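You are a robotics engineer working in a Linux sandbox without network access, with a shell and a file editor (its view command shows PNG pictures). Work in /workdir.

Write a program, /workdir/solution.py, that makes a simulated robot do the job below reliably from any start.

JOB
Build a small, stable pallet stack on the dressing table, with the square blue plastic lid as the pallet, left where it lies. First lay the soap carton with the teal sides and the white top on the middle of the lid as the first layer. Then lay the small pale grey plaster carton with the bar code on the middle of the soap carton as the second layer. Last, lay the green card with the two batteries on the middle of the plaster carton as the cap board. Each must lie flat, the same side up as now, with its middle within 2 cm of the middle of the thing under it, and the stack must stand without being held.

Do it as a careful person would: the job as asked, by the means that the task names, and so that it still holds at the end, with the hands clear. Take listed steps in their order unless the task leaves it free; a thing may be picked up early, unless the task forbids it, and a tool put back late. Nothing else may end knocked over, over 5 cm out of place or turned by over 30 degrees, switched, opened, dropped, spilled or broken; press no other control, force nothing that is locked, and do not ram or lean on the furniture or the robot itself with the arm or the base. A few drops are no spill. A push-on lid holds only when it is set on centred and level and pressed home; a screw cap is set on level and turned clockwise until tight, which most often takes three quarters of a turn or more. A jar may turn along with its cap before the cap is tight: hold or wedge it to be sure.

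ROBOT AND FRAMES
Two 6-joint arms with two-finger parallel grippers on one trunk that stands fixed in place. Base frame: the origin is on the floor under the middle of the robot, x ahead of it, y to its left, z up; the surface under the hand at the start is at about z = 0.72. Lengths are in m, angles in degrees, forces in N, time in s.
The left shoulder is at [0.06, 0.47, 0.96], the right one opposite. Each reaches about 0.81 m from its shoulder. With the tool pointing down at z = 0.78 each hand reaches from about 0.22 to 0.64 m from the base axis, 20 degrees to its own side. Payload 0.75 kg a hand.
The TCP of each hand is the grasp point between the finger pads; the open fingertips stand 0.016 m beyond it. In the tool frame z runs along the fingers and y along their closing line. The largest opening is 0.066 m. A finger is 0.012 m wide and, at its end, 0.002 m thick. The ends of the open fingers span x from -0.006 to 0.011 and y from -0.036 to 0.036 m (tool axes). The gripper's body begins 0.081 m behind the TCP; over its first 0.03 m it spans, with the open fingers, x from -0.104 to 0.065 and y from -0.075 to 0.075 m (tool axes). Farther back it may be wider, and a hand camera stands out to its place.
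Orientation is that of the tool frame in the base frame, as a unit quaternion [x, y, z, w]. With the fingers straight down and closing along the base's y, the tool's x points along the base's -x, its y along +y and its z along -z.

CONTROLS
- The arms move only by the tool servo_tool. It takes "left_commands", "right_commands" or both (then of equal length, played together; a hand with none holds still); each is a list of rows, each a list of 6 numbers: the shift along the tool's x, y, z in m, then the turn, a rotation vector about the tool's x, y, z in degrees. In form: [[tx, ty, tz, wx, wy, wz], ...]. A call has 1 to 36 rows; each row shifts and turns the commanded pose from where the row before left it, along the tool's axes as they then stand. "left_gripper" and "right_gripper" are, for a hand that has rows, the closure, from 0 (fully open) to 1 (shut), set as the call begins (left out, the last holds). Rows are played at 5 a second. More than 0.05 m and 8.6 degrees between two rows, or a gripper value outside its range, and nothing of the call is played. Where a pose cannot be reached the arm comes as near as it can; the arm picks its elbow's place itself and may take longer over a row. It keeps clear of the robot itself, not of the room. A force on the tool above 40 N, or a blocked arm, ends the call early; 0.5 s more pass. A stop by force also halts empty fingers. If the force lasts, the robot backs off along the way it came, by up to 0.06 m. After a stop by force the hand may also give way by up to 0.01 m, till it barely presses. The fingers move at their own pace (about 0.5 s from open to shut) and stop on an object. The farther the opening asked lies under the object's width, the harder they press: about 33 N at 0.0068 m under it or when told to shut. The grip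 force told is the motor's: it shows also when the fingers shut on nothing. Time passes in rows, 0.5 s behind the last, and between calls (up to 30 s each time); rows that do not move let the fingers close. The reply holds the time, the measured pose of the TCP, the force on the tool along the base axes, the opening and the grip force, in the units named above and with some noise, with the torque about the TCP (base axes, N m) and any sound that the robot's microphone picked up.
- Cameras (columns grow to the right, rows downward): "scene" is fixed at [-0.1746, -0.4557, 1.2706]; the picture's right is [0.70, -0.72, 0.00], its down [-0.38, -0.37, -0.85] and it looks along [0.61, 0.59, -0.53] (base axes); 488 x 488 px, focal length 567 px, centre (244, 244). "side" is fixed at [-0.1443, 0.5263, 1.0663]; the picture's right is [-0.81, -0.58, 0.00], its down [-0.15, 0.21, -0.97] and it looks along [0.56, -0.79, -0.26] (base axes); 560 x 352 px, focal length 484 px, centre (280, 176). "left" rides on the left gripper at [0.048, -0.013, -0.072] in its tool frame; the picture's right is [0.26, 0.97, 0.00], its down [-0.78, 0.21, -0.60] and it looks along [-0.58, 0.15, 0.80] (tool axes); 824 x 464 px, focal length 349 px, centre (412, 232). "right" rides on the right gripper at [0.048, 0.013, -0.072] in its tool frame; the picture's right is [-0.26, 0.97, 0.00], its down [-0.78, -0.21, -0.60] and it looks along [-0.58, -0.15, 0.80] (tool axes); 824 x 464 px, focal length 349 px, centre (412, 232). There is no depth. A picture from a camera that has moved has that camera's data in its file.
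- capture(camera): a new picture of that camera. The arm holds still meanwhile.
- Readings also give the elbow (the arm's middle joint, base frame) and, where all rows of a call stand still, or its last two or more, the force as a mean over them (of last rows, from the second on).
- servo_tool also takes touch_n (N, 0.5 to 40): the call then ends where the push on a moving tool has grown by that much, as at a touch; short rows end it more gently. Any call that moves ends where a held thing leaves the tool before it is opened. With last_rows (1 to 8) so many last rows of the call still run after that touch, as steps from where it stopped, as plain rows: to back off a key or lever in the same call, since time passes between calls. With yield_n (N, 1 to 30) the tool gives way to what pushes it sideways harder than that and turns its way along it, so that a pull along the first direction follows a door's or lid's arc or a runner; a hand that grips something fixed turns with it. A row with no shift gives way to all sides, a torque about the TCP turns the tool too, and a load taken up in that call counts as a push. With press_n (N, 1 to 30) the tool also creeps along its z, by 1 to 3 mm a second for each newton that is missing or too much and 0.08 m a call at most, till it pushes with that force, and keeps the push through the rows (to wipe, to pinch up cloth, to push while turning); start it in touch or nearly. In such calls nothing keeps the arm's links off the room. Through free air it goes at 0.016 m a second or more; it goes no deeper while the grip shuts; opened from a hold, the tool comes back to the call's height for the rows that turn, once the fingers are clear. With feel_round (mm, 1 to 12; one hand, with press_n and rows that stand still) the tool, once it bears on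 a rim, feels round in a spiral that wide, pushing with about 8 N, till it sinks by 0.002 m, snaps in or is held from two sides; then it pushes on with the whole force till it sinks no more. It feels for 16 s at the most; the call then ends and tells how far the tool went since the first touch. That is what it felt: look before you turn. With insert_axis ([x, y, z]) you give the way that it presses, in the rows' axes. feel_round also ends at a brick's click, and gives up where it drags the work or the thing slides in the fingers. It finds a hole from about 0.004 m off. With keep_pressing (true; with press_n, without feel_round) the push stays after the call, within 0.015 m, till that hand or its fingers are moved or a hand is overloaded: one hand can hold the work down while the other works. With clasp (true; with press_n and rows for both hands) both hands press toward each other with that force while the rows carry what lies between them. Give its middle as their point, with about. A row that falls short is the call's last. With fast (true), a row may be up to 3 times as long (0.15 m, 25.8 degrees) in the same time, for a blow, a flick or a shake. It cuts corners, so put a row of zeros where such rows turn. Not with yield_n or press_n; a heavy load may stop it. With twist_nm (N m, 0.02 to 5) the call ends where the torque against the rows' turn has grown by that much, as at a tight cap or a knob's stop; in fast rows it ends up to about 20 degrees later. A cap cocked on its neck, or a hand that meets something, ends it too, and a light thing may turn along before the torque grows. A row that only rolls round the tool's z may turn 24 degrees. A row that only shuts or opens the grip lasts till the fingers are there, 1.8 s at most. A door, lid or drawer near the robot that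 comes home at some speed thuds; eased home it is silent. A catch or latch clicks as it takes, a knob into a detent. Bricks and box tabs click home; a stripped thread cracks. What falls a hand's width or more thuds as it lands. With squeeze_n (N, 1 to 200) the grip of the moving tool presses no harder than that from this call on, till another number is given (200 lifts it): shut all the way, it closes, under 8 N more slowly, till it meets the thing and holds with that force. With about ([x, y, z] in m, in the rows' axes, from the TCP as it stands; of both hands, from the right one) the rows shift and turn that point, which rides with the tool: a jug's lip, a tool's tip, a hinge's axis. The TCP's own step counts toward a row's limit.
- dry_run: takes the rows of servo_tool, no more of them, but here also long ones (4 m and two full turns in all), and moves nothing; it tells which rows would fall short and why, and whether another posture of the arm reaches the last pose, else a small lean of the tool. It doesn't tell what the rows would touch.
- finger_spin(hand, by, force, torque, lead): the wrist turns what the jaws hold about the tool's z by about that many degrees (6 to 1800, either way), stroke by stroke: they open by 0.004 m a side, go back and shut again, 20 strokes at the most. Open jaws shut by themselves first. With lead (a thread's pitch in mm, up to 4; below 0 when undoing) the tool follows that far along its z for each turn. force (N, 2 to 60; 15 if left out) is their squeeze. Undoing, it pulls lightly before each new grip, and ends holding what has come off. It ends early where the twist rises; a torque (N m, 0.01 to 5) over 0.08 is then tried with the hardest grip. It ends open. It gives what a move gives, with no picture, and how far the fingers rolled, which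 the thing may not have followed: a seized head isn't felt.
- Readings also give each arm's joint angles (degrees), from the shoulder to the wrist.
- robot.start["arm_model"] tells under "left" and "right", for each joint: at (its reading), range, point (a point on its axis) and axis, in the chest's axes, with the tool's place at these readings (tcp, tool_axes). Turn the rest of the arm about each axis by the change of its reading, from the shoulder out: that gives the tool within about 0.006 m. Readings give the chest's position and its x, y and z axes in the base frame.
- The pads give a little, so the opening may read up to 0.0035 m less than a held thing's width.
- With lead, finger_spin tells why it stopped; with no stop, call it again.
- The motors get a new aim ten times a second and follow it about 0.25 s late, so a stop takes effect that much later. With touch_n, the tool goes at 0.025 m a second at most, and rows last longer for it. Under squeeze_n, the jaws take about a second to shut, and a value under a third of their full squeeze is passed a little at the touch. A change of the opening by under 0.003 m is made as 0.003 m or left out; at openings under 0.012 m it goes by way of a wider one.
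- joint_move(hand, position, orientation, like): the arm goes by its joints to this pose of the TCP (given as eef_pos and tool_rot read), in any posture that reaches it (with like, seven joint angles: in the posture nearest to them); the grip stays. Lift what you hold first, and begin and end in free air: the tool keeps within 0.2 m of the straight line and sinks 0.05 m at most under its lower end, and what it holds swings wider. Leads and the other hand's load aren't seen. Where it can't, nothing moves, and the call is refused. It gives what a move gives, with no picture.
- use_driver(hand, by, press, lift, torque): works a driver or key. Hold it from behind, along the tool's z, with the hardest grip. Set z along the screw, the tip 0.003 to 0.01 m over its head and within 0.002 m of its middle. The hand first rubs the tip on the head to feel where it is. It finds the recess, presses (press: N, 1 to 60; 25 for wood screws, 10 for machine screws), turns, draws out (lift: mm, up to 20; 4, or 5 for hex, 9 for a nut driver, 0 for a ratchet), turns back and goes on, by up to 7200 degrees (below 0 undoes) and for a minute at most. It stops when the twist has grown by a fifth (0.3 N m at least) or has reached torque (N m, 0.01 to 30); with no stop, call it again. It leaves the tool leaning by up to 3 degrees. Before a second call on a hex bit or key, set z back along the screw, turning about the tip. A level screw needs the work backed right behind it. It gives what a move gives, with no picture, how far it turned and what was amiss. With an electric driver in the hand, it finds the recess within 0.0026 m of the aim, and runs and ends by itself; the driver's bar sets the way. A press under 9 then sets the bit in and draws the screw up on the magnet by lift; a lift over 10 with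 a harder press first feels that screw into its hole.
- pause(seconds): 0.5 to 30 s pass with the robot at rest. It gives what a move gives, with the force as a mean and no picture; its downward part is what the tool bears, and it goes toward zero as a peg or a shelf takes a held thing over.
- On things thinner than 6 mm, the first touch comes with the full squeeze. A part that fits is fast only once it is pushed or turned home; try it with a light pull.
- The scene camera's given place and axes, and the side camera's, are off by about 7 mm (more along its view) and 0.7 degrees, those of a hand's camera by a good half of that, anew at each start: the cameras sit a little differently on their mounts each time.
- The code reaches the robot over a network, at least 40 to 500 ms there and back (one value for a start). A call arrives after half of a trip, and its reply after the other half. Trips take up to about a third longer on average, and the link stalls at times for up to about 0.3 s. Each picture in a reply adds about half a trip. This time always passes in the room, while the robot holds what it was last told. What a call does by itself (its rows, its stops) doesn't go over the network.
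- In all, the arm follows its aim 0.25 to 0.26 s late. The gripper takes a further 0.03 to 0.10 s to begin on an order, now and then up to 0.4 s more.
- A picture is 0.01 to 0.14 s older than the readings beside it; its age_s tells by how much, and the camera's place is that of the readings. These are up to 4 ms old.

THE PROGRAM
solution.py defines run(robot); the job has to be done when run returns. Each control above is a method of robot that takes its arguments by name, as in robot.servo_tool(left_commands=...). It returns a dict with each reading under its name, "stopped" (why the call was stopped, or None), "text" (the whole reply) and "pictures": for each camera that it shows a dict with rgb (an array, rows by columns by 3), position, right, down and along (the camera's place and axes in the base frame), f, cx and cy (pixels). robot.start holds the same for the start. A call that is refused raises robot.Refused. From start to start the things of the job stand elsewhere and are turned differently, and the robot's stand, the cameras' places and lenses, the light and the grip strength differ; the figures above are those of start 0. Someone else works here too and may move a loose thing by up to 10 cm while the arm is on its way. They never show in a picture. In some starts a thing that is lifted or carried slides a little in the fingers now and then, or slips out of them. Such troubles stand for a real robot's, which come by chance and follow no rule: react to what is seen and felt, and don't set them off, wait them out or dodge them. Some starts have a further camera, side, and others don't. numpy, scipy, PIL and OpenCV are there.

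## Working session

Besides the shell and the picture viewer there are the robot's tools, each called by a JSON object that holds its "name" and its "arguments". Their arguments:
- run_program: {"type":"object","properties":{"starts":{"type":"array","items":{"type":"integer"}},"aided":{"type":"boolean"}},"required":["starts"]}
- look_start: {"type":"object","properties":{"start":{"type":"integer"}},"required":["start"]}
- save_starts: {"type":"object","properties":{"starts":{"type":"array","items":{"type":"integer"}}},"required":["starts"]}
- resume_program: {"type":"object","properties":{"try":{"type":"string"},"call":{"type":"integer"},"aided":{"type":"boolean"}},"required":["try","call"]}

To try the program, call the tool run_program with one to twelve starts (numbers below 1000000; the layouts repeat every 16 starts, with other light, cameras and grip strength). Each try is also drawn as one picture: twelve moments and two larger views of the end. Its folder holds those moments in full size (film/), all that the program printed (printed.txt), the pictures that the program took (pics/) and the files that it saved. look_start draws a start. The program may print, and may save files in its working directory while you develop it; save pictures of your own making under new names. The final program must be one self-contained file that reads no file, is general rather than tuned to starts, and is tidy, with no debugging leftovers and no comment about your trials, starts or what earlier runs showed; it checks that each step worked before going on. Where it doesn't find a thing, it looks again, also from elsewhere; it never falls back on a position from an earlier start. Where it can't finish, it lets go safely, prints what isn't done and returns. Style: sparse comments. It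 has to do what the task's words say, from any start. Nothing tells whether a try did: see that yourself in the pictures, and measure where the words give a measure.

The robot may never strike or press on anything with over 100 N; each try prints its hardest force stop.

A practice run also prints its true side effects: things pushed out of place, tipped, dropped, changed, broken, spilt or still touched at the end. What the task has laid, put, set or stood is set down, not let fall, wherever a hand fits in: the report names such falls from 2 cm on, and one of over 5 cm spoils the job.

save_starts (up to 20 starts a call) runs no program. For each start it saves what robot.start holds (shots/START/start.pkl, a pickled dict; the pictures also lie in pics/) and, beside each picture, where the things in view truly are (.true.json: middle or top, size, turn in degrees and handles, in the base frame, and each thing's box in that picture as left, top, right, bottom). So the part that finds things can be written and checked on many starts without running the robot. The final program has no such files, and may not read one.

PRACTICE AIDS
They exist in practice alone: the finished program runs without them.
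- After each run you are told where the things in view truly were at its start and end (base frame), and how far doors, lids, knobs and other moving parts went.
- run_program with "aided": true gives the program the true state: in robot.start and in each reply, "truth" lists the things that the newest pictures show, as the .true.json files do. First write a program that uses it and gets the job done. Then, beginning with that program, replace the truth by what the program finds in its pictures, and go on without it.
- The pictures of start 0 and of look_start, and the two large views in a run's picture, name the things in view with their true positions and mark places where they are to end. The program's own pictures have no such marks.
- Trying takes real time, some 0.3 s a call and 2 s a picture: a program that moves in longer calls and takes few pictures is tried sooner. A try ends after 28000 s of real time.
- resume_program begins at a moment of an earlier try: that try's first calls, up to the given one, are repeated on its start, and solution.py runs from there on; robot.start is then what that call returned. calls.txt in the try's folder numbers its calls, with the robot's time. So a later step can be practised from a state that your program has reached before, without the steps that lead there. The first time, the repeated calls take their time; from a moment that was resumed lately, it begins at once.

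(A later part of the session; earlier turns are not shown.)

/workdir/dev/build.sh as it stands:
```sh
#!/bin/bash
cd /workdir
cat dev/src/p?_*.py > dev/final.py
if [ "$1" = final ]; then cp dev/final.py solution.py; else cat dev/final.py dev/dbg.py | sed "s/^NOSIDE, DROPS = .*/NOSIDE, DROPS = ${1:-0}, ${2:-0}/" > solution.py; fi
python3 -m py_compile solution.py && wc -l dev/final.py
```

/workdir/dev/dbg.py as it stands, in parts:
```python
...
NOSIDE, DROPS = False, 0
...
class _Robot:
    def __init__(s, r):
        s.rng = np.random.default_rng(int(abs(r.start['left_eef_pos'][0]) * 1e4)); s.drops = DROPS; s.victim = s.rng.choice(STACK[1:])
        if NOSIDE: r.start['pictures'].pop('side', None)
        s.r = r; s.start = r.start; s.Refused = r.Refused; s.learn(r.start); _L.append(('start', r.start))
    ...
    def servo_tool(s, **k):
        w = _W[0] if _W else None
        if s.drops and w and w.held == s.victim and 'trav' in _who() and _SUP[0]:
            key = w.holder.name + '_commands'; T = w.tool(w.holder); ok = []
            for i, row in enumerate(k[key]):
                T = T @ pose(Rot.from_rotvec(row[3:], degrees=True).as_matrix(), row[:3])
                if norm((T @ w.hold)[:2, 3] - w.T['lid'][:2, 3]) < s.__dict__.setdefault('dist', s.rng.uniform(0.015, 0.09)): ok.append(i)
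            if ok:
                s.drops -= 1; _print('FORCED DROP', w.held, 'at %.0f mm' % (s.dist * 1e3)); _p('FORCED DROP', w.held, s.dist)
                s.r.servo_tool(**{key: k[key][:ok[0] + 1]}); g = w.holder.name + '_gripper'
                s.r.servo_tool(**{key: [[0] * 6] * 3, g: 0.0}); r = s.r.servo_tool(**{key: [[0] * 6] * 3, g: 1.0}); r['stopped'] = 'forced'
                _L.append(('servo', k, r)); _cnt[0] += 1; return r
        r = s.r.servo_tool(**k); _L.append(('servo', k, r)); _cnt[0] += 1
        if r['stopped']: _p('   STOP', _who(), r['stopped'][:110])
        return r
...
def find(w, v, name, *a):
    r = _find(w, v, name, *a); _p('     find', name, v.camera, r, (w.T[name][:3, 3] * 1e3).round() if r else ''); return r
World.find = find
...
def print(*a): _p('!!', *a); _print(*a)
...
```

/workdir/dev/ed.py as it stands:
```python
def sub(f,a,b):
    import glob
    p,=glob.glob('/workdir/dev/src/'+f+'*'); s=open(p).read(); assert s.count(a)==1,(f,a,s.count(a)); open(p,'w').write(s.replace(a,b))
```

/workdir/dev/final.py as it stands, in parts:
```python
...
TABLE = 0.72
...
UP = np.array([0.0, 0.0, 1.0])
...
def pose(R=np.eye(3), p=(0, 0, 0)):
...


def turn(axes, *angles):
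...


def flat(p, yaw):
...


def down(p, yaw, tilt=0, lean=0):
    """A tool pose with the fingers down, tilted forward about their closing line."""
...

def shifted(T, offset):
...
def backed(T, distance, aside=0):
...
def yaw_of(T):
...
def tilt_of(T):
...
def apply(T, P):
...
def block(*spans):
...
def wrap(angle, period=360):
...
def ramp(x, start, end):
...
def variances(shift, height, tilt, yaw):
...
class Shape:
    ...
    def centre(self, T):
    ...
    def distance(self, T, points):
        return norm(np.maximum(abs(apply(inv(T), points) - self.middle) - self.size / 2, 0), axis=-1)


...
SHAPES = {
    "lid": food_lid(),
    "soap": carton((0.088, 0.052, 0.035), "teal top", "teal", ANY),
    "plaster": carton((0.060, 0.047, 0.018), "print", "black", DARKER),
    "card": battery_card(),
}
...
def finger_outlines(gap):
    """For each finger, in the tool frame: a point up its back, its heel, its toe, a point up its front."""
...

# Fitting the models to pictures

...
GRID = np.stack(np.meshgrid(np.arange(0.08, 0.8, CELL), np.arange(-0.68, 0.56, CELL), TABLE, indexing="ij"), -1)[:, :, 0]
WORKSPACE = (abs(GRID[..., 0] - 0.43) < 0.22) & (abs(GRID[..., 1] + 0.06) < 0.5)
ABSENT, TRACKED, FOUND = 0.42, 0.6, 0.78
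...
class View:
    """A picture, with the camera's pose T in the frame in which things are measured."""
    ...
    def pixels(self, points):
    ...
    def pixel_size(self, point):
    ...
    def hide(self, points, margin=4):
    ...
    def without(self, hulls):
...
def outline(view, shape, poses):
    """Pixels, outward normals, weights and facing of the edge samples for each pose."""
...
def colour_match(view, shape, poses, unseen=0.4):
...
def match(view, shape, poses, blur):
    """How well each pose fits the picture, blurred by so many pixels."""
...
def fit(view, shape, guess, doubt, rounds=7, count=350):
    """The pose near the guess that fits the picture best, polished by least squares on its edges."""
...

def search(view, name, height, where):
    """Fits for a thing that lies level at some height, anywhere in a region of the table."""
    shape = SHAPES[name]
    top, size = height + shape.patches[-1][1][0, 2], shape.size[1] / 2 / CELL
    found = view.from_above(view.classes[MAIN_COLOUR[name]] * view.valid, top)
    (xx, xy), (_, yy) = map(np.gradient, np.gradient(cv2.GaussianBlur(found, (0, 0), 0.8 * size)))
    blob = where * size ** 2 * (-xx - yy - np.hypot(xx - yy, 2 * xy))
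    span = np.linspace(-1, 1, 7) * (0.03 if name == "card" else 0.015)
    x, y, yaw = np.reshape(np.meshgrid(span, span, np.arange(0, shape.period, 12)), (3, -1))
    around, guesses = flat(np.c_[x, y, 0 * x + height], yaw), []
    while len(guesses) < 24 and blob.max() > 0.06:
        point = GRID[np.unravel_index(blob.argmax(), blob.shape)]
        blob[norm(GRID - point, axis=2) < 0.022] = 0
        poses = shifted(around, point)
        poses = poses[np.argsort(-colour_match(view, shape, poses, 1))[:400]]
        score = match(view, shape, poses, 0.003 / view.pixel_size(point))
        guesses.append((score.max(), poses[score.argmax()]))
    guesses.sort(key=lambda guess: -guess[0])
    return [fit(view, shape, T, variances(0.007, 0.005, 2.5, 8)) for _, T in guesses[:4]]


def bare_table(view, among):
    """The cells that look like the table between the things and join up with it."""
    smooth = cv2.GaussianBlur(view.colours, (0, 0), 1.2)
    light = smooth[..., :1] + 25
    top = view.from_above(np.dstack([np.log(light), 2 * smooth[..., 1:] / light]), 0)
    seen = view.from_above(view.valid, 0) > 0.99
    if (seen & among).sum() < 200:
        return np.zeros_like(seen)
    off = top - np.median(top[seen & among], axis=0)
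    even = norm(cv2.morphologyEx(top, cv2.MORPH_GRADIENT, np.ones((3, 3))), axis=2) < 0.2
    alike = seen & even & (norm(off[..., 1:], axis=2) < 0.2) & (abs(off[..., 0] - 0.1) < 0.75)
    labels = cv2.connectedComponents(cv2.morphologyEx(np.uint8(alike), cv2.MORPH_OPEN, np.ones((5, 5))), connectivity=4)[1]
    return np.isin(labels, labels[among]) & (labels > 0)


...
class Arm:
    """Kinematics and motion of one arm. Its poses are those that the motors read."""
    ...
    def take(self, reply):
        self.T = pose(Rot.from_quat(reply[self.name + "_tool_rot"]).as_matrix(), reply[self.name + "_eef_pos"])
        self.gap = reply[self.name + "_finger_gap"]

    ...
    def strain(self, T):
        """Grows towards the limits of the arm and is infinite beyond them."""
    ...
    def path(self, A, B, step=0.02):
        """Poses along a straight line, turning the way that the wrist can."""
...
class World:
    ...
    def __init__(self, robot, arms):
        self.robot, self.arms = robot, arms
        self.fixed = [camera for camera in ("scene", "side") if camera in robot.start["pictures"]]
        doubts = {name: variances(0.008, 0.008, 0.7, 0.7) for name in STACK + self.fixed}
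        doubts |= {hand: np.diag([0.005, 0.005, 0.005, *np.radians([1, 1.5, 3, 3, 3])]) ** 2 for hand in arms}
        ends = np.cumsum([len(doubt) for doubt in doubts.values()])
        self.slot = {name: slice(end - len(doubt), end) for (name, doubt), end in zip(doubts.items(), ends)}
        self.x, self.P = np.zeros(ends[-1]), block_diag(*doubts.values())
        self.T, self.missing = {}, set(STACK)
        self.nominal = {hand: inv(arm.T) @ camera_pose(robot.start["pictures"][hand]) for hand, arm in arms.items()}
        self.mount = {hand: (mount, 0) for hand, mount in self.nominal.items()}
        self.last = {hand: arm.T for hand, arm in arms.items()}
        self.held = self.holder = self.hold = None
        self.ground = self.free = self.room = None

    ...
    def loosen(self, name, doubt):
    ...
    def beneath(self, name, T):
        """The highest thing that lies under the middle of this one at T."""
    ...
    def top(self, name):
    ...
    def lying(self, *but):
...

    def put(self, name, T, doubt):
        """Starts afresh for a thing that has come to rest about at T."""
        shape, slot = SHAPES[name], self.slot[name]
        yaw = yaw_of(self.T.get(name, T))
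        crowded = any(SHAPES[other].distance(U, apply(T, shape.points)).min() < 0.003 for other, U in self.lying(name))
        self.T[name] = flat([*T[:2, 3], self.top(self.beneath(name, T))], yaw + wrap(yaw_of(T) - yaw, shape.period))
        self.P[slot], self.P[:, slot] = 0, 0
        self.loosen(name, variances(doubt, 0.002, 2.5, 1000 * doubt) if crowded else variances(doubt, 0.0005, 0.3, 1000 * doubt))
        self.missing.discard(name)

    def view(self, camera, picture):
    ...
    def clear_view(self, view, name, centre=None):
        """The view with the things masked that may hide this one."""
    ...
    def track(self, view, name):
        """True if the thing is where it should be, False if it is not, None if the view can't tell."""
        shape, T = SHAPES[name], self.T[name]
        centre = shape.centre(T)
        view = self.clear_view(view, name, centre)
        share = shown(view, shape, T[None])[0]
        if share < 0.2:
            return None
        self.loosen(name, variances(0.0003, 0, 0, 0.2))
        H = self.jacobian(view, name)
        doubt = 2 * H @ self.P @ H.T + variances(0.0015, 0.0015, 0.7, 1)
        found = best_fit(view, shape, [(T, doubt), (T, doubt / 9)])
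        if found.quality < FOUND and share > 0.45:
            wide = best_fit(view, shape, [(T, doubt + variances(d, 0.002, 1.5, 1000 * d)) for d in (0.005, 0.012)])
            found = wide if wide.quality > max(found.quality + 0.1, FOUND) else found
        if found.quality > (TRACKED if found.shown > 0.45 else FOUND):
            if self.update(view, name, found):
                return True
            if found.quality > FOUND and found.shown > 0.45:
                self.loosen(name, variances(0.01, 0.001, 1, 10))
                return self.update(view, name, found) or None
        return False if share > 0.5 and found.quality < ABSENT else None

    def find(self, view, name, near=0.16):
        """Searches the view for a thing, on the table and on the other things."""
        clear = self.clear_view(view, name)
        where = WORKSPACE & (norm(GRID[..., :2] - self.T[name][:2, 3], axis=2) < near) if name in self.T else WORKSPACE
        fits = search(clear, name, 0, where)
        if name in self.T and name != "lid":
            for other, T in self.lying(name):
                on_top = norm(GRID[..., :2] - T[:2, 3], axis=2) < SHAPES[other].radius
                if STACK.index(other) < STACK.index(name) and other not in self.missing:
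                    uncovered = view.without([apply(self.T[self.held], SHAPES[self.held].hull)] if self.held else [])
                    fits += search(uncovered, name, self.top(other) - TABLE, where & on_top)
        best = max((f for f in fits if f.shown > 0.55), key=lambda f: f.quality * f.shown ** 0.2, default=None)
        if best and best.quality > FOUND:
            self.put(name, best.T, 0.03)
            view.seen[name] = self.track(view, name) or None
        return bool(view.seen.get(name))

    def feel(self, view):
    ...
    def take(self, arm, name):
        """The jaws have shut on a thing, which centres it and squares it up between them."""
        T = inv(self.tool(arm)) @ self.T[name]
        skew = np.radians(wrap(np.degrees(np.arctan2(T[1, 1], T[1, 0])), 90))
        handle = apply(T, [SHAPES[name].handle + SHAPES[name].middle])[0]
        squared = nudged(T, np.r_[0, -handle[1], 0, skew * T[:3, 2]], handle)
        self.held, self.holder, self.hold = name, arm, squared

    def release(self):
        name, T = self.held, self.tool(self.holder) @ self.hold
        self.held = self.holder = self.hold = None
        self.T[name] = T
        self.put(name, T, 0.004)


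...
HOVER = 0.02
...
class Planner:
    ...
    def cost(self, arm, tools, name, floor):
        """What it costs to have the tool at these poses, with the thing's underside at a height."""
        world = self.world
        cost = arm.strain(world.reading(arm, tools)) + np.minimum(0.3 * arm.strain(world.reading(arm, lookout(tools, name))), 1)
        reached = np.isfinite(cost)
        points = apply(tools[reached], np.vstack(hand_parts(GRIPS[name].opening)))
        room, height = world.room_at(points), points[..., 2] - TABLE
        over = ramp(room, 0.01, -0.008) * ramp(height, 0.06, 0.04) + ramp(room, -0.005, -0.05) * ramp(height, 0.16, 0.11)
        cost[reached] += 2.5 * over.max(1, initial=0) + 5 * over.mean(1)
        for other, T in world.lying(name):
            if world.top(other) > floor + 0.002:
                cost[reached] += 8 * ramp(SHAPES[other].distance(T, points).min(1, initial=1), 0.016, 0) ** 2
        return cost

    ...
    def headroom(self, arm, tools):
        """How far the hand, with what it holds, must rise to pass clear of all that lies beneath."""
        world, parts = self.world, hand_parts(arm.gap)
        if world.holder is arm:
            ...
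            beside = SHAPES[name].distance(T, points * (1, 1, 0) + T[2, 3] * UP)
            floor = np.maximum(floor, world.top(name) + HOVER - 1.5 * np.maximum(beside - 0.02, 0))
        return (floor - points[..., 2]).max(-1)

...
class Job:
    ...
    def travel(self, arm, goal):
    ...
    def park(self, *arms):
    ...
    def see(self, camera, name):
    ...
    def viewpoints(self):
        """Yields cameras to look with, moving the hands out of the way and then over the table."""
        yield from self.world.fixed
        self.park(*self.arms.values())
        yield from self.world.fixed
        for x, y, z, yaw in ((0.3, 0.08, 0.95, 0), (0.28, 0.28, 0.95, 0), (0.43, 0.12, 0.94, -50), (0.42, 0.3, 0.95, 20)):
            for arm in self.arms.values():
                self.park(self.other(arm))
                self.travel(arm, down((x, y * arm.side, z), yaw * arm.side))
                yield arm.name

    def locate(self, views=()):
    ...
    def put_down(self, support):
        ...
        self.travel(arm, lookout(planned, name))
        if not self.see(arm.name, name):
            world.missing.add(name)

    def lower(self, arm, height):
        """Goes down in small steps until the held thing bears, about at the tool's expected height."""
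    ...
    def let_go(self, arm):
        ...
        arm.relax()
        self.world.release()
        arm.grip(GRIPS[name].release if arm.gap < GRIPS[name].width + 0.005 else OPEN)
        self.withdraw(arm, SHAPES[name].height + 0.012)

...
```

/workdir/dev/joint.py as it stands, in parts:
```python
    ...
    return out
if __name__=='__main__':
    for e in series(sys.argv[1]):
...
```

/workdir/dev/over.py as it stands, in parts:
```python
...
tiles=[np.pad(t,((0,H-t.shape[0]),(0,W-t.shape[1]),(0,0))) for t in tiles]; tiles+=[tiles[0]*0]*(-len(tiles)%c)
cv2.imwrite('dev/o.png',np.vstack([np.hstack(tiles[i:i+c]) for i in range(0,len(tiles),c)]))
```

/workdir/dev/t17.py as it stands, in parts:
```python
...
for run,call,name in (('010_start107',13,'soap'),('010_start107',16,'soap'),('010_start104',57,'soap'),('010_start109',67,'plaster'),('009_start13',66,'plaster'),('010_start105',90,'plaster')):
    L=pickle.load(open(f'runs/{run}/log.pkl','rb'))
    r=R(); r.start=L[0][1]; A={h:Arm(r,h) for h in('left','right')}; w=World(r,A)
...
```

```bash
cd /workdir; cp -r dev/src dev/src_before_lean; cat > dev/lean.py <<'EOF'
import sys,pickle,glob,time
sys.path.insert(0,'dev')
from final import *
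np.set_printoptions(precision=1,suppress=True,linewidth=200)
def signed(self,T,points):
    out=abs(apply(inv(T), points) - self.middle) - self.size / 2
    return norm(np.maximum(out,0),axis=-1)+np.minimum(out.max(-1),0)
def propped(name, Ts, count=60000):
    shape=SHAPES[name]; random=np.random.default_rng(0); out=[]
    others=[(o,U) for o,U in Ts.items() if o!=name and norm(U[:2,3]-Ts[name][:2,3])<0.13]
    if not others: return []
    x,y,lift,way,tilt,yaw=random.uniform((-0.08,-0.08,0,-60,10,0),(0.08,0.08,0.009,60,75,shape.period),(count,6)).T
    p=np.c_[x,y,0*x]+Ts[name][:3,3]
    mid=np.array([U[:2,3] for o,U in others]); away=p[:,None,:2]-mid
    away=away[range(count),norm(away,axis=2).argmin(1)]
    poses=pose(turn("ZYZ",np.degrees(np.arctan2(away[:,1],away[:,0]))+way,tilt,yaw),p)
    pts=apply(poses,block((-.5,.5,6),(-.5,.5,5),(0,0,1))*shape.size)
    rise=TABLE+lift-pts[...,2].min(1); poses[:,2,3]+=rise; pts[...,2]+=rise[:,None]
    gap=np.min([signed(SHAPES[o],U,pts) for o,U in others],axis=0)
    ok=(gap.min(1)>-0.005)&(np.where(pts[...,2]>poses[:,2,3:],gap,1).min(1)<0.005)
    return poses[ok]
def leaning(view,name,poses):
    shape=SHAPES[name]
    poses=poses[np.argsort(-colour_match(view,shape,poses,1))[:1500]]
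    score=match(view,shape,poses,0.004/view.pixel_size(poses[0,:3,3]))
    return [fit(view,shape,T,variances(0.006,0.005,8,8)) for T in poses[np.argsort(-score)[:6]]]
def views(run):
    L=pickle.load(open(f'runs/{run}/log.pkl','rb')); C=[e for e in L if e[0] in('servo','capture')]; S=L[0][1]
    for st in L:
        if st[0]=='state' and st[1]>0 and 'lid' in st[4]:
            cam=st[2]; r=C[st[1]-1][2]; pic=r['pictures'][cam]; v=View(cam,pic)
            if cam in('left','right'):
                T=pose(Rot.from_quat(r[cam+'_tool_rot']).as_matrix(),r[cam+'_eef_pos']); v.T=inv(T)@v.T
                for back, heel, toe, front in finger_outlines(r[cam+'_finger_gap']):
                    v.hide([heel, toe, heel + 2 * (back - heel), toe + 2.4 * (front - toe), back + (0.014, 0, -0.02), back + (0.014, np.sign(back[1]) * 0.06, -0.04)],10)
            v.T=st[6]['lid']@inv(st[4]['lid'])
            yield st,v,pic
if __name__=='__main__':
    run,name,lo,hi=sys.argv[1],sys.argv[2],int(sys.argv[3]),int(sys.argv[4]); tiles=[]; P=None
    for st,v,pic in views(run):
        if not lo<=st[1]<=hi: continue
        t=time.time(); P=propped(name,st[6]); t1=time.time()-t
        fs=leaning(v,name,P); f=max(fs,key=lambda f:f.quality*(f.shown>0.55))
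        tr=np.array(st[7][name]['centre'])-st[7]['lid']['centre']+SHAPES['lid'].centre(st[6]['lid'])
        print(st[1],st[2],len(P),'%.1f %.1fs'%(t1,time.time()-t),'q %.2f shown %.2f tilt %.0f'%(f.quality,f.shown,tilt_of(f.T)),(SHAPES[name].centre(f.T)-tr)*1e3,[round(float(g.quality),2) for g in fs])
        im=np.ascontiguousarray(pic['rgb'][...,::-1]).copy(); uv,n,w,fc=(x[0] for x in outline(v,SHAPES[name],f.T[None]))
        c=v.pixels([tr])[0]; h=0.07/v.pixel_size(tr); s=150/h
        im=cv2.warpAffine(im,np.array([[s,0,150-s*c[0]],[0,s,150-s*c[1]]]),(300,300))
        for p in uv[fc]: cv2.circle(im,tuple(np.int32(np.clip((p-c)*s+150,-999,999))),1,(0,255,0) if f.quality>FOUND else (0,0,255),-1)
        cv2.putText(im,'%d %s %.2f'%(st[1],st[2],f.quality),(5,20),0,0.6,(255,0,255),2); tiles.append(im)
    tiles=tiles[:12]; tiles+=[tiles[0]*0]*(-len(tiles)%4)
    cv2.imwrite('dev/o.png',np.vstack([np.hstack(tiles[i:i+4]) for i in range(0,len(tiles),4)]))
EOF
python3 dev/lean.py 011_start118 plaster 108 130; cp dev/o.png dev/o1.png; grep -n -A40 'FORCED DROP' runs/011_start121/notes.txt | grep -v ' mv ' | cut -c1-160 | head -30
```

```text
106:FORCED DROP plaster 0.045944526883599984
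108-!! Setback: the plaster slipped out.
111-110 reco           ri |-0.29/0.2 |+0.82/0.4   1  0 -0 |-0.20/0.3  -5 -2-15 |-   1  2 -1
112-     find plaster right False 
113-111 loca           sc |-0.77/0.4 |+0.89/1.0   0  1 -0 |-0.69/0.4  -5 -2-16 |+1.14/1.0   1  2 -1
114-     find plaster scene False 
116-114 loca           sc |-0.78/0.4 |+0.88/1.0   0  1 -0 |-0.73/0.4  -5 -2-15 |+1.14/1.0   1  2 -1
117-     find plaster scene False 
119-117 loca           le |+0.80/0.3 |-0.68/0.3   0  1 -0 |-  -5 -2-16 |-   1  2 -1
120-     find plaster left False 
123-122 loca           ri |+0.83/0.6 |+0.95/1.0  -0  0 -0 |-0.58/0.4  -5 -2-16 |+1.03/0.5   0  1 -1
124-     find plaster right False 
127-126 loca           le |- |-  -0  0 -0 |-  -5 -2-16 |-   0  1 -1
128-     find plaster left False 
131-129 loca           ri |- |-  -0  0 -0 |-  -5 -2-16 |+1.09/1.0   0  1 -1
132-     find plaster right False 
135-133 loca           le |- |-  -0  0 -0 |-  -5 -2-16 |-   0  1 -1
136-     find plaster left False 
139-138 loca           ri |-0.45/0.5 |+0.97/0.8  -0  0 -0 |-0.55/0.6  -6 -2-16 |-   0  1 -1
140-     find plaster right False 
143-142 loca           le |- |-  -0  0 -0 |-  -6 -2-16 |-   0  1 -1
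144-     find plaster left False Traceback (most recent call last):
  File "/workdir/dev/lean.py", line 40, in <module>
    for st,v,pic in views(run):
                    ~~~~~^^^^^
  File "/workdir/dev/lean.py", line 33, in views
    T=pose(Rot.from_quat(r[cam+'_tool_rot']).as_matrix(),r[cam+'_eef_pos']); v.T=inv(T)@v.T
                         ~^^^^^^^^^^^^^^^^^
KeyError: 'left_tool_rot'
```

View /workdir/dev/o1.png

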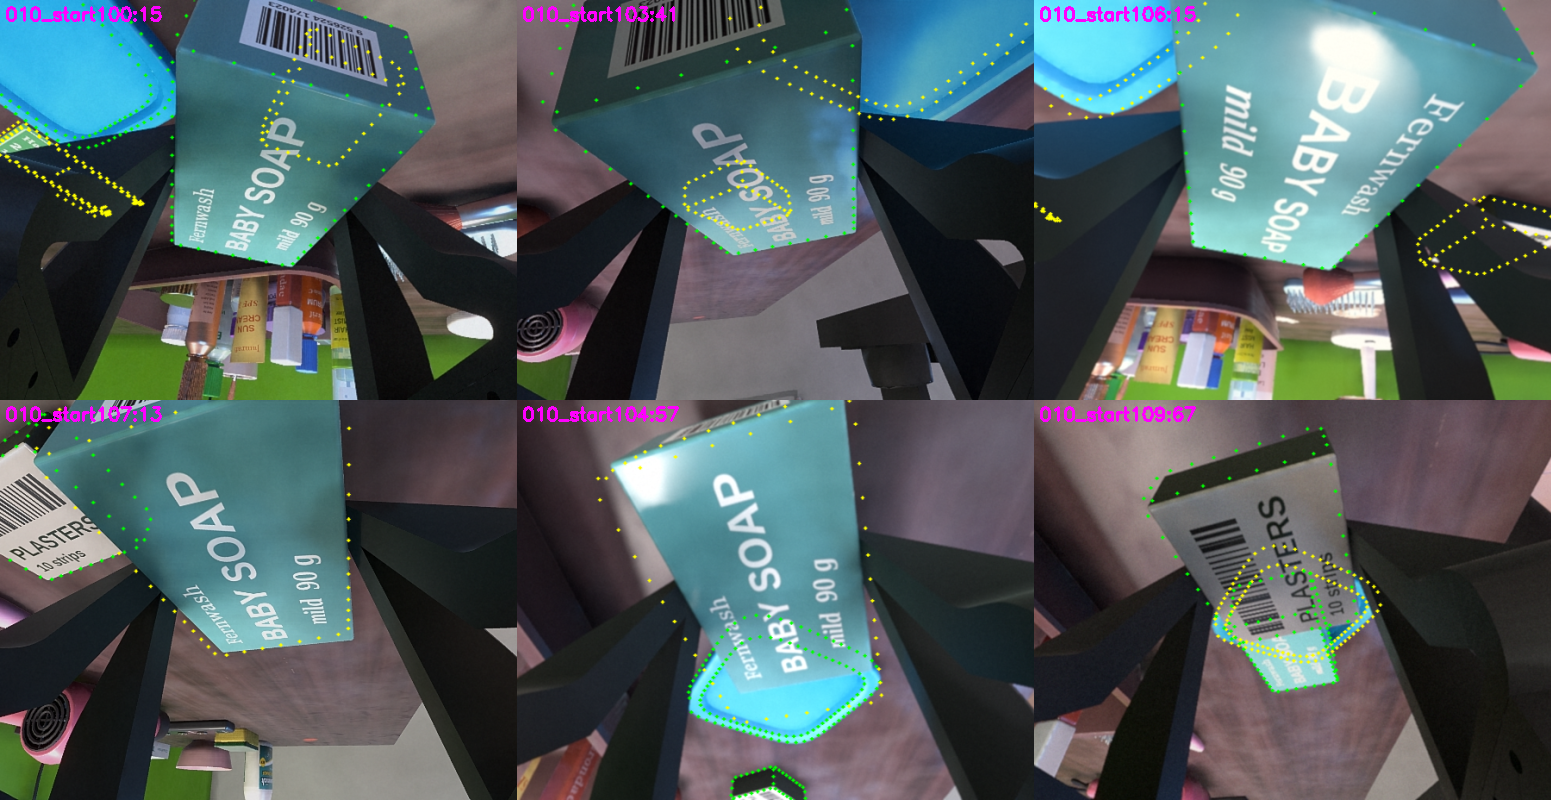

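```bash
cd /workdir; python3 - <<'EOF'
s=open('dev/lean.py').read()
s=s.replace("""            if cam in('left','right'):
""","""            if cam in('left','right'):
                r=([S]+[e[2] for e in C[:st[1]] if e[0]=='servo'])[-1]
""")
open('dev/lean.py','w').write(s)
EOF
python3 dev/lean.py 011_start118 plaster 108 126; cp dev/o.png dev/o1.png; python3 dev/lean.py 011_start121 plaster 110 150; python3 -c "
import cv2,numpy as np
cv2.imwrite('dev/o.png',np.vstack([cv2.imread('dev/o1.png')[:600],cv2.imread('dev/o.png')]))"
```

```text
108 right 10441 0.7 1.2s q 0.43 shown 0.63 tilt 11 [27.5 13.6 -2.3] [0.25, 0.43, 0.23, 0.32, 0.35, 0.35]
109 scene 10005 0.5 0.9s q 0.80 shown 1.00 tilt 42 [-1.6  1.6 -6.8] [0.52, 0.8, 0.54, 0.8, 0.52, 0.45]
112 right 10013 0.6 1.0s q 0.28 shown 1.00 tilt 17 [ 80.7 -17.8  -5.6] [0.26, 0.23, 0.19, 0.25, 0.14, 0.28]
114 right 10013 0.5 1.0s q 0.22 shown 1.00 tilt 22 [ 82.7 -16.5  -5.1] [0.22, 0.21, 0.13, 0.2, 0.19, 0.17]
115 scene 10002 0.6 1.0s q 0.82 shown 1.00 tilt 43 [ 1.9 -1.1 -2.3] [0.49, 0.82, 0.49, 0.48, 0.49, 0.82]
118 scene 9985 0.5 0.9s q 0.77 shown 1.00 tilt 42 [-1.1  0.9 -7. ] [0.77, 0.77, 0.53, 0.52, 0.48, 0.47]
122 right 9984 0.5 1.0s q 0.92 shown 1.00 tilt 39 [ 0.6 -2.3 -3.4] [0.73, 0.92, 0.73, 0.73, 0.73, 0.76]
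124 right 9970 0.5 1.0s q 0.91 shown 1.00 tilt 39 [ 0.7 -2.5 -3.5] [0.81, 0.72, 0.91, 0.81, 0.78, 0.91]
125 scene 9979 0.5 0.9s q 0.84 shown 1.00 tilt 42 [-1.4  0.8 -7.1] [0.54, 0.82, 0.84, 0.63, 0.52, 0.59]
110 right 9296 0.7 1.1s q 0.51 shown 0.66 tilt 55 [2.4 8.7 1. ] [0.3, 0.51, 0.83, 0.87, 0.38, 0.31]
111 scene 9217 0.5 0.9s q 0.69 shown 1.00 tilt 49 [-3.6  5.7  5.8] [0.67, 0.63, 0.69, 0.63, 0.68, 0.65]
114 scene 9140 0.5 0.9s q 0.70 shown 1.00 tilt 49 [-3.3  5.6  5.5] [0.67, 0.63, 0.7, 0.65, 0.62, 0.69]
117 left 9154 0.5 1.0s q 0.00 shown 0.05 tilt 52 [ 0.2 79.   4.4] [0.0, 0.0, 0.0, 0.0, 0.0, 0.0]
122 right 9163 0.5 0.9s q 0.31 shown 1.00 tilt 34 [-67.   77.8   3.8] [0.19, 0.31, 0.27, 0.24, 0.21, 0.23]
126 left 9163 0.7 1.1s q 0.00 shown 0.00 tilt 74 [-54.9 -47.5   2.4] [0.0, 0.0, 0.0, 0.0, 0.0, 0.0]
129 right 9156 0.5 0.9s q 0.18 shown 0.60 tilt 42 [-91.2  33.6  -0.8] [0.25, 0.18, 0.12, 0.13, 0.21, 0.26]
133 left 9156 0.6 1.0s q 0.00 shown 0.03 tilt 64 [5.9 6.9 8.6] [0.0, 0.0, 0.87, 0.0, 0.14, 0.17]
138 right 9144 0.5 1.0s q 0.72 shown 1.00 tilt 50 [-0.1  0.5 -2.8] [0.7, 0.44, 0.29, 0.29, 0.72, 0.18]
142 left 9144 0.6 1.1s q 0.00 shown 0.00 tilt 74 [ -8.  -28.5   2.5] [0.0, 0.0, 0.0, 0.0, 0.0, 0.0]
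145 right 9139 0.5 1.0s q 0.16 shown 0.71 tilt 22 [ 52.9 -21.7 -18.5] [0.15, 0.14, 0.12, 0.16, 0.2, 0.16]
```

View /workdir/dev/o.png

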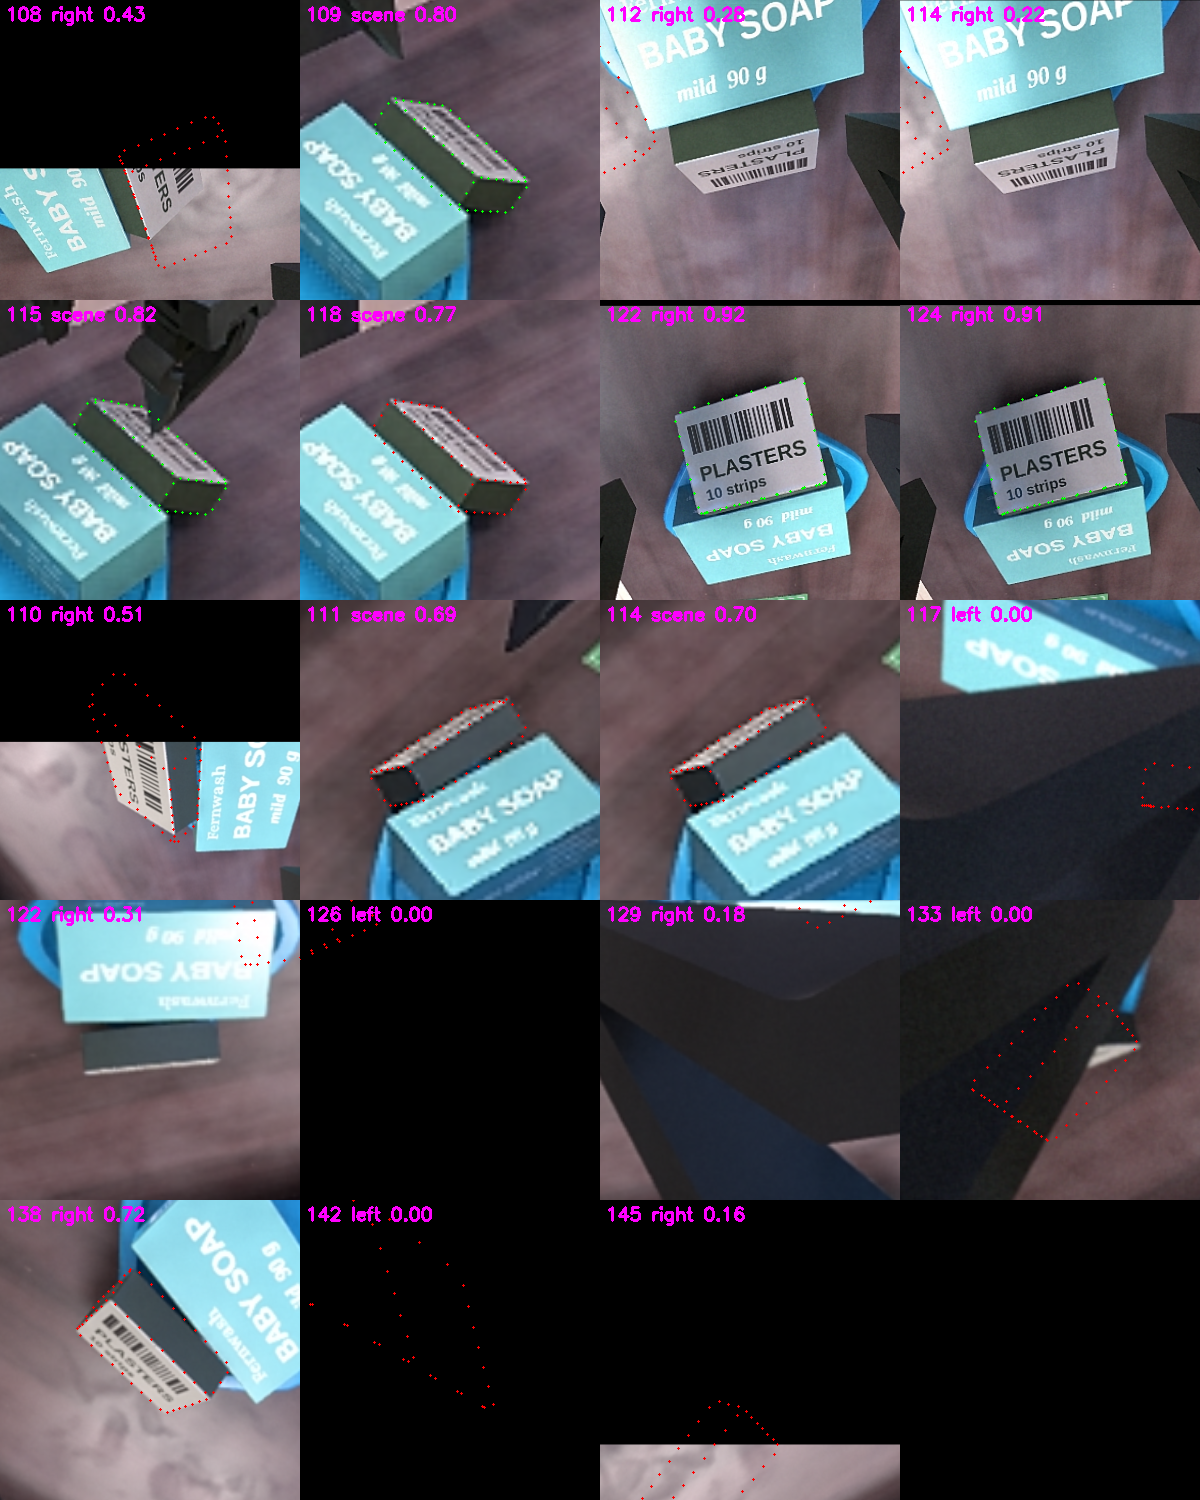

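```bash
cd /workdir; python3 - <<'EOF'
import sys; sys.path.insert(0,'dev')
from ed import sub
sub('p1','''        return norm(np.maximum(abs(apply(inv(T), points) - self.middle) - self.size / 2, 0), axis=-1)
''','''        beyond = abs(apply(inv(T), points) - self.middle) - self.size / 2
        return norm(np.maximum(beyond, 0), axis=-1) + np.minimum(beyond.max(-1), 0)
''')
sub('p2','''def search(view, name, height, where):
''','''def ranked(view, shape, poses, count):
    """The poses whose colours suit the picture, with their matches, the best first."""
    poses = poses[np.argsort(-colour_match(view, shape, poses, 1))[:count]]
    score = match(view, shape, poses, 0.003 / view.pixel_size(poses[0, :3, 3]))
    return [(score[i], poses[i]) for i in np.argsort(-score)]


def search(view, name, height, where):
''')
sub('p2','''        poses = shifted(around, point)
        poses = poses[np.argsort(-colour_match(view, shape, poses, 1))[:400]]
        score = match(view, shape, poses, 0.003 / view.pixel_size(point))
        guesses.append((score.max(), poses[score.argmax()]))
''','''        guesses.append(ranked(view, shape, shifted(around, point), 400)[0])
''')
sub('p2','''def bare_table(view, among):
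''','''def search_leaning(view, name, near, others, count=80000):
    """Fits for a thing that has fallen near a point and leans on one of the others."""
    shape, random = SHAPES[name], np.random.default_rng(0)
    x, y, foot, way, tilt, yaw = random.uniform((-0.08, -0.08, 0, -60, 10, 0), (0.08, 0.08, 0.009, 60, 75, 360), (count, 6)).T
    places = np.c_[x, y, 0 * x] + near
    away = places[:, None, :2] - [T[:2, 3] for _, T in others]
    x, y = away[range(count), norm(away, axis=2).argmin(1)].T
    poses = pose(turn("ZYZ", np.degrees(np.arctan2(y, x)) + way, tilt, yaw), places)
    poses[:, 2, 3] += TABLE + foot - apply(poses, shape.hull)[..., 2].min(1)
    underside = apply(poses, block((-0.5, 0.5, 6), (-0.5, 0.5, 5), (0, 0, 1)) * shape.size)
    gap = np.min([SHAPES[other].distance(T, underside) for other, T in others], axis=0)
    poses = poses[(gap.min(1) > -0.005) & ((gap < 0.005) & (underside[..., 2] > poses[:, 2, 3:])).any(1)]
    guesses = ranked(view, shape, poses[:30000], 2000)[:6] if len(poses) else []
    return [fit(view, shape, T, variances(0.006, 0.005, 8, 8)) for _, T in guesses]


def bare_table(view, among):
''')
sub('p4','''    def put(self, name, T, doubt):
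        """Starts afresh for a thing that has come to rest about at T."""
        shape, slot = SHAPES[name], self.slot[name]
        yaw = yaw_of(self.T.get(name, T))
        crowded = any(SHAPES[other].distance(U, apply(T, shape.points)).min() < 0.003 for other, U in self.lying(name))
        self.T[name] = flat([*T[:2, 3], self.top(self.beneath(name, T))], yaw + wrap(yaw_of(T) - yaw, shape.period))
        self.P[slot], self.P[:, slot] = 0, 0
        self.loosen(name, variances(doubt, 0.002, 2.5, 1000 * doubt) if crowded else variances(doubt, 0.0005, 0.3, 1000 * doubt))
        self.missing.discard(name)
''','''    def put(self, name, T, doubt, leaning=False):
        """Starts afresh for a thing that has come to rest about at T."""
        shape, slot = SHAPES[name], self.slot[name]
        T = T @ pose(turn("Z", shape.period * np.round((yaw_of(self.T.get(name, T)) - yaw_of(T)) / shape.period)))
        crowded = any(SHAPES[other].distance(U, apply(T, shape.points)).min() < 0.003 for other, U in self.lying(name))
        height, tilt = (0.005, 6) if leaning else (0.002, 2.5) if crowded else (0.0005, 0.3)
        self.T[name] = T if leaning else flat([*T[:2, 3], self.top(self.beneath(name, T))], yaw_of(T))
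        self.P[slot], self.P[:, slot] = 0, 0
        self.loosen(name, variances(doubt, height, tilt, 1000 * doubt))
        self.missing.discard(name)
''')
sub('p4','''        if found.quality > (TRACKED if found.shown > 0.45 else FOUND):
''','''        if found.quality > (TRACKED if found.shown > 0.45 and name not in self.missing else FOUND):
''')
sub('p4','''        """Searches the view for a thing, on the table and on the other things."""
        clear = self.clear_view(view, name)
        where = WORKSPACE & (norm(GRID[..., :2] - self.T[name][:2, 3], axis=2) < near) if name in self.T else WORKSPACE
        fits = search(clear, name, 0, where)
        if name in self.T and name != "lid":
            for other, T in self.lying(name):
                on_top = norm(GRID[..., :2] - T[:2, 3], axis=2) < SHAPES[other].radius
                if STACK.index(other) < STACK.index(name) and other not in self.missing:
                    uncovered = view.without([apply(self.T[self.held], SHAPES[self.held].hull)] if self.held else [])
                    fits += search(uncovered, name, self.top(other) - TABLE, where & on_top)
        best = max((f for f in fits if f.shown > 0.55), key=lambda f: f.quality * f.shown ** 0.2, default=None)
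        if best and best.quality > FOUND:
            self.put(name, best.T, 0.03)
            view.seen[name] = self.track(view, name) or None
        return bool(view.seen.get(name))
''','''        """Searches the view for a thing: on the table, on the other things and, if it fell, leaning on them."""
        last, others = self.T.get(name), [(other, T) for other, T in self.lying(name) if other not in self.missing]
        where = WORKSPACE if last is None else WORKSPACE & (norm(GRID[..., :2] - last[:2, 3], axis=2) < near)
        fits = search(self.clear_view(view, name), name, 0, where)
        uncovered = view.without([apply(self.T[self.held], SHAPES[self.held].hull)] if self.held else [])
        for other, T in others:
            if last is not None and STACK.index(other) < STACK.index(name):
                on_top = norm(GRID[..., :2] - T[:2, 3], axis=2) < SHAPES[other].radius
                fits += search(uncovered, name, self.top(other) - TABLE, where & on_top)
        best = clearest(fits, FOUND)
        if name in self.fallen and others and not (best and best.quality > 0.95):
            best = clearest(search_leaning(uncovered, name, last[:3, 3], others), best.quality + 0.05 if best else 0.68) or best
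        if best:
            self.put(name, best.T, 0.03, leaning=name in self.fallen and tilt_of(best.T) > 8)
            view.seen[name] = self.track(view, name) or None
        return bool(view.seen.get(name))
''')
sub('p2','''def ranked(view, shape, poses, count):
''','''def clearest(fits, least):
    return max((f for f in fits if f.shown > 0.55 and f.quality > least), key=lambda f: f.quality * f.shown ** 0.2, default=None)


def ranked(view, shape, poses, count):
''')
sub('p4','''        self.T, self.missing = {}, set(STACK)
''','''        self.T, self.missing, self.fallen = {}, set(STACK), set()
''')
sub('p4','''        self.held, self.holder, self.hold = name, arm, squared
''','''        self.held, self.holder, self.hold = name, arm, squared
        self.fallen.discard(name)
''')
sub('p4','''    def release(self):
''','''    def lose(self, name):
        self.missing.add(name)
        self.fallen.add(name)

    def release(self):
''')
sub('p5','''        cost[reached] += 2.5 * over.max(1, initial=0) + 5 * over.mean(1)
''','''        cost[reached] += 2.5 * over.max(1, initial=0) + 5 * over.mean(1) + 15 * ramp(height.min(1, initial=1), 0, -0.004)
''')
sub('p5','''            floor = np.maximum(floor, world.top(name) + HOVER - 1.5 * np.maximum(beside - 0.02, 0))
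''','''            floor = np.maximum(floor, apply(T, SHAPES[name].hull)[:, 2].max() + HOVER - 1.5 * np.maximum(beside - 0.02, 0))
''')
sub('p6','''        """Yields cameras to look with, moving the hands out of the way and then over the table."""
        yield from self.world.fixed
        self.park(*self.arms.values())
        yield from self.world.fixed
        for x, y, z, yaw in ((0.3, 0.08, 0.95, 0), (0.28, 0.28, 0.95, 0), (0.43, 0.12, 0.94, -50), (0.42, 0.3, 0.95, 20)):
            for arm in self.arms.values():
                self.park(self.other(arm))
                self.travel(arm, down((x, y * arm.side, z), yaw * arm.side))
                yield arm.name
''','''        """Yields cameras to look with: the hands move out of the way, round where things were, and over the table."""
        world, arms = self.world, self.arms.values()
        yield from world.fixed
        self.park(*arms)
        yield from world.fixed
        tours = [(arm, backed(down([*world.T[name][:2, 3], TABLE + 0.05], yaw * arm.side), 0.1, 0.04))
                 for name in STACK if name in world.missing and name in world.T for yaw in (-70, 40, -150) for arm in arms]
        tours += [(arm, down((x, y * arm.side, 0.95), yaw * arm.side))
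                  for x, y, yaw in ((0.3, 0.08, 0), (0.28, 0.28, 0), (0.43, 0.12, -50), (0.42, 0.3, 20)) for arm in arms]
        for arm, tool in tours:
            if np.isfinite(arm.strain(tool)):
                self.park(self.other(arm))
                self.travel(arm, shifted(tool, max(self.planner.headroom(arm, tool), 0) * UP))
                yield arm.name
''')
sub('p6','''        if not self.see(arm.name, name):
            world.missing.add(name)

''','''        if not self.see(arm.name, name):
            world.lose(name)

''')
sub('p6','''            world.release()
            world.missing.add(lost)
''','''            world.release()
            world.lose(lost)
''')
s=open('dev/dbg.py').read()
s=s.replace("s.victim = s.rng.choice(STACK[1:])","s.victim = s.rng.choice(STACK[2:] if DROPS == 2 else STACK[1:]); s.drops = min(DROPS, 1)")
s=s.replace("s.rng.uniform(0.015, 0.09))","s.rng.uniform(0.03, 0.06) if DROPS == 2 else s.rng.uniform(0.015, 0.09))")
s=s.replace("(w.T[name][:3, 3] * 1e3).round() if r else '')","(w.T[name][:3, 3] * 1e3).round() if r else '', 'tilt %.0f' % tilt_of(w.T[name]) if r else '')")
open('dev/dbg.py','w').write(s)
EOF
dev/build.sh 1 1; python3 - <<'EOF'
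import sys,pickle; sys.path.insert(0,'/workdir/dev')
from final import *
S=pickle.load(open('/workdir/runs/011_start118/log.pkl','rb'))[0][1]
class R: start=S
for h in('left','right'):
    a=Arm(R,h)
    for x,y in((0.3,0),(0.4,0),(0.4,0.1),(0.4,-0.1),(0.48,-0.15),(0.35,-0.3)):
        print(h,x,y,[round(float(a.strain(backed(down([x,y,TABLE+0.05],yaw*a.side),0.1,0.04))),1) for yaw in (-200,-150,-110,-70,-20,40,80)])
    print([float(a.strain(down((x, y * a.side, 0.95), yaw * a.side))) for x, y, yaw in ((0.3, 0.08, 0), (0.28, 0.28, 0), (0.43, 0.12, -50), (0.42, 0.3, 20))])
EOF
```

```text
1268 dev/final.py
left 0.3 0 [0.6, 0.0, 0.0, 0.0, 0.0, 0.1, 0.8]
left 0.4 0 [inf, inf, 0.2, 0.0, 0.0, inf, inf]
left 0.4 0.1 [0.8, 0.1, 0.0, 0.0, 0.0, 0.0, 0.3]
left 0.4 -0.1 [inf, inf, inf, inf, inf, inf, inf]
left 0.48 -0.15 [inf, inf, inf, inf, inf, inf, inf]
left 0.35 -0.3 [inf, inf, inf, inf, inf, inf, inf]
[0.0, 0.0, 0.0, 0.0]
right 0.3 0 [0.6, 0.0, 0.0, 0.0, 0.0, 0.1, 0.8]
right 0.4 0 [inf, inf, 0.2, 0.0, 0.0, inf, inf]
right 0.4 0.1 [inf, inf, inf, inf, inf, inf, inf]
right 0.4 -0.1 [0.8, 0.1, 0.0, 0.0, 0.0, 0.0, 0.3]
right 0.48 -0.15 [inf, 0.1, 0.0, 0.0, 0.0, 0.0, 0.2]
right 0.35 -0.3 [inf, 0.2, 0.0, 0.0, 0.0, 0.0, 0.1]
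[0.0, 0.0, 0.0, 0.0]Traceback (most recent call last):
  File "<stdin>", line 3, in <module>
  File "/workdir/dev/ed.py", line 3, in sub
    p,=glob.glob('/workdir/dev/src/'+f+'*'); s=open(p).read(); assert s.count(a)==1,(f,a,s.count(a)); open(p,'w').write(s.replace(a,b))
                                                                      ^^^^^^^^^^^^^
AssertionError: ('p1', '        return norm(np.maximum(abs(apply(inv(T), points) - self.middle) - self.size / 2, 0), axis=-1)\n', 0)
```

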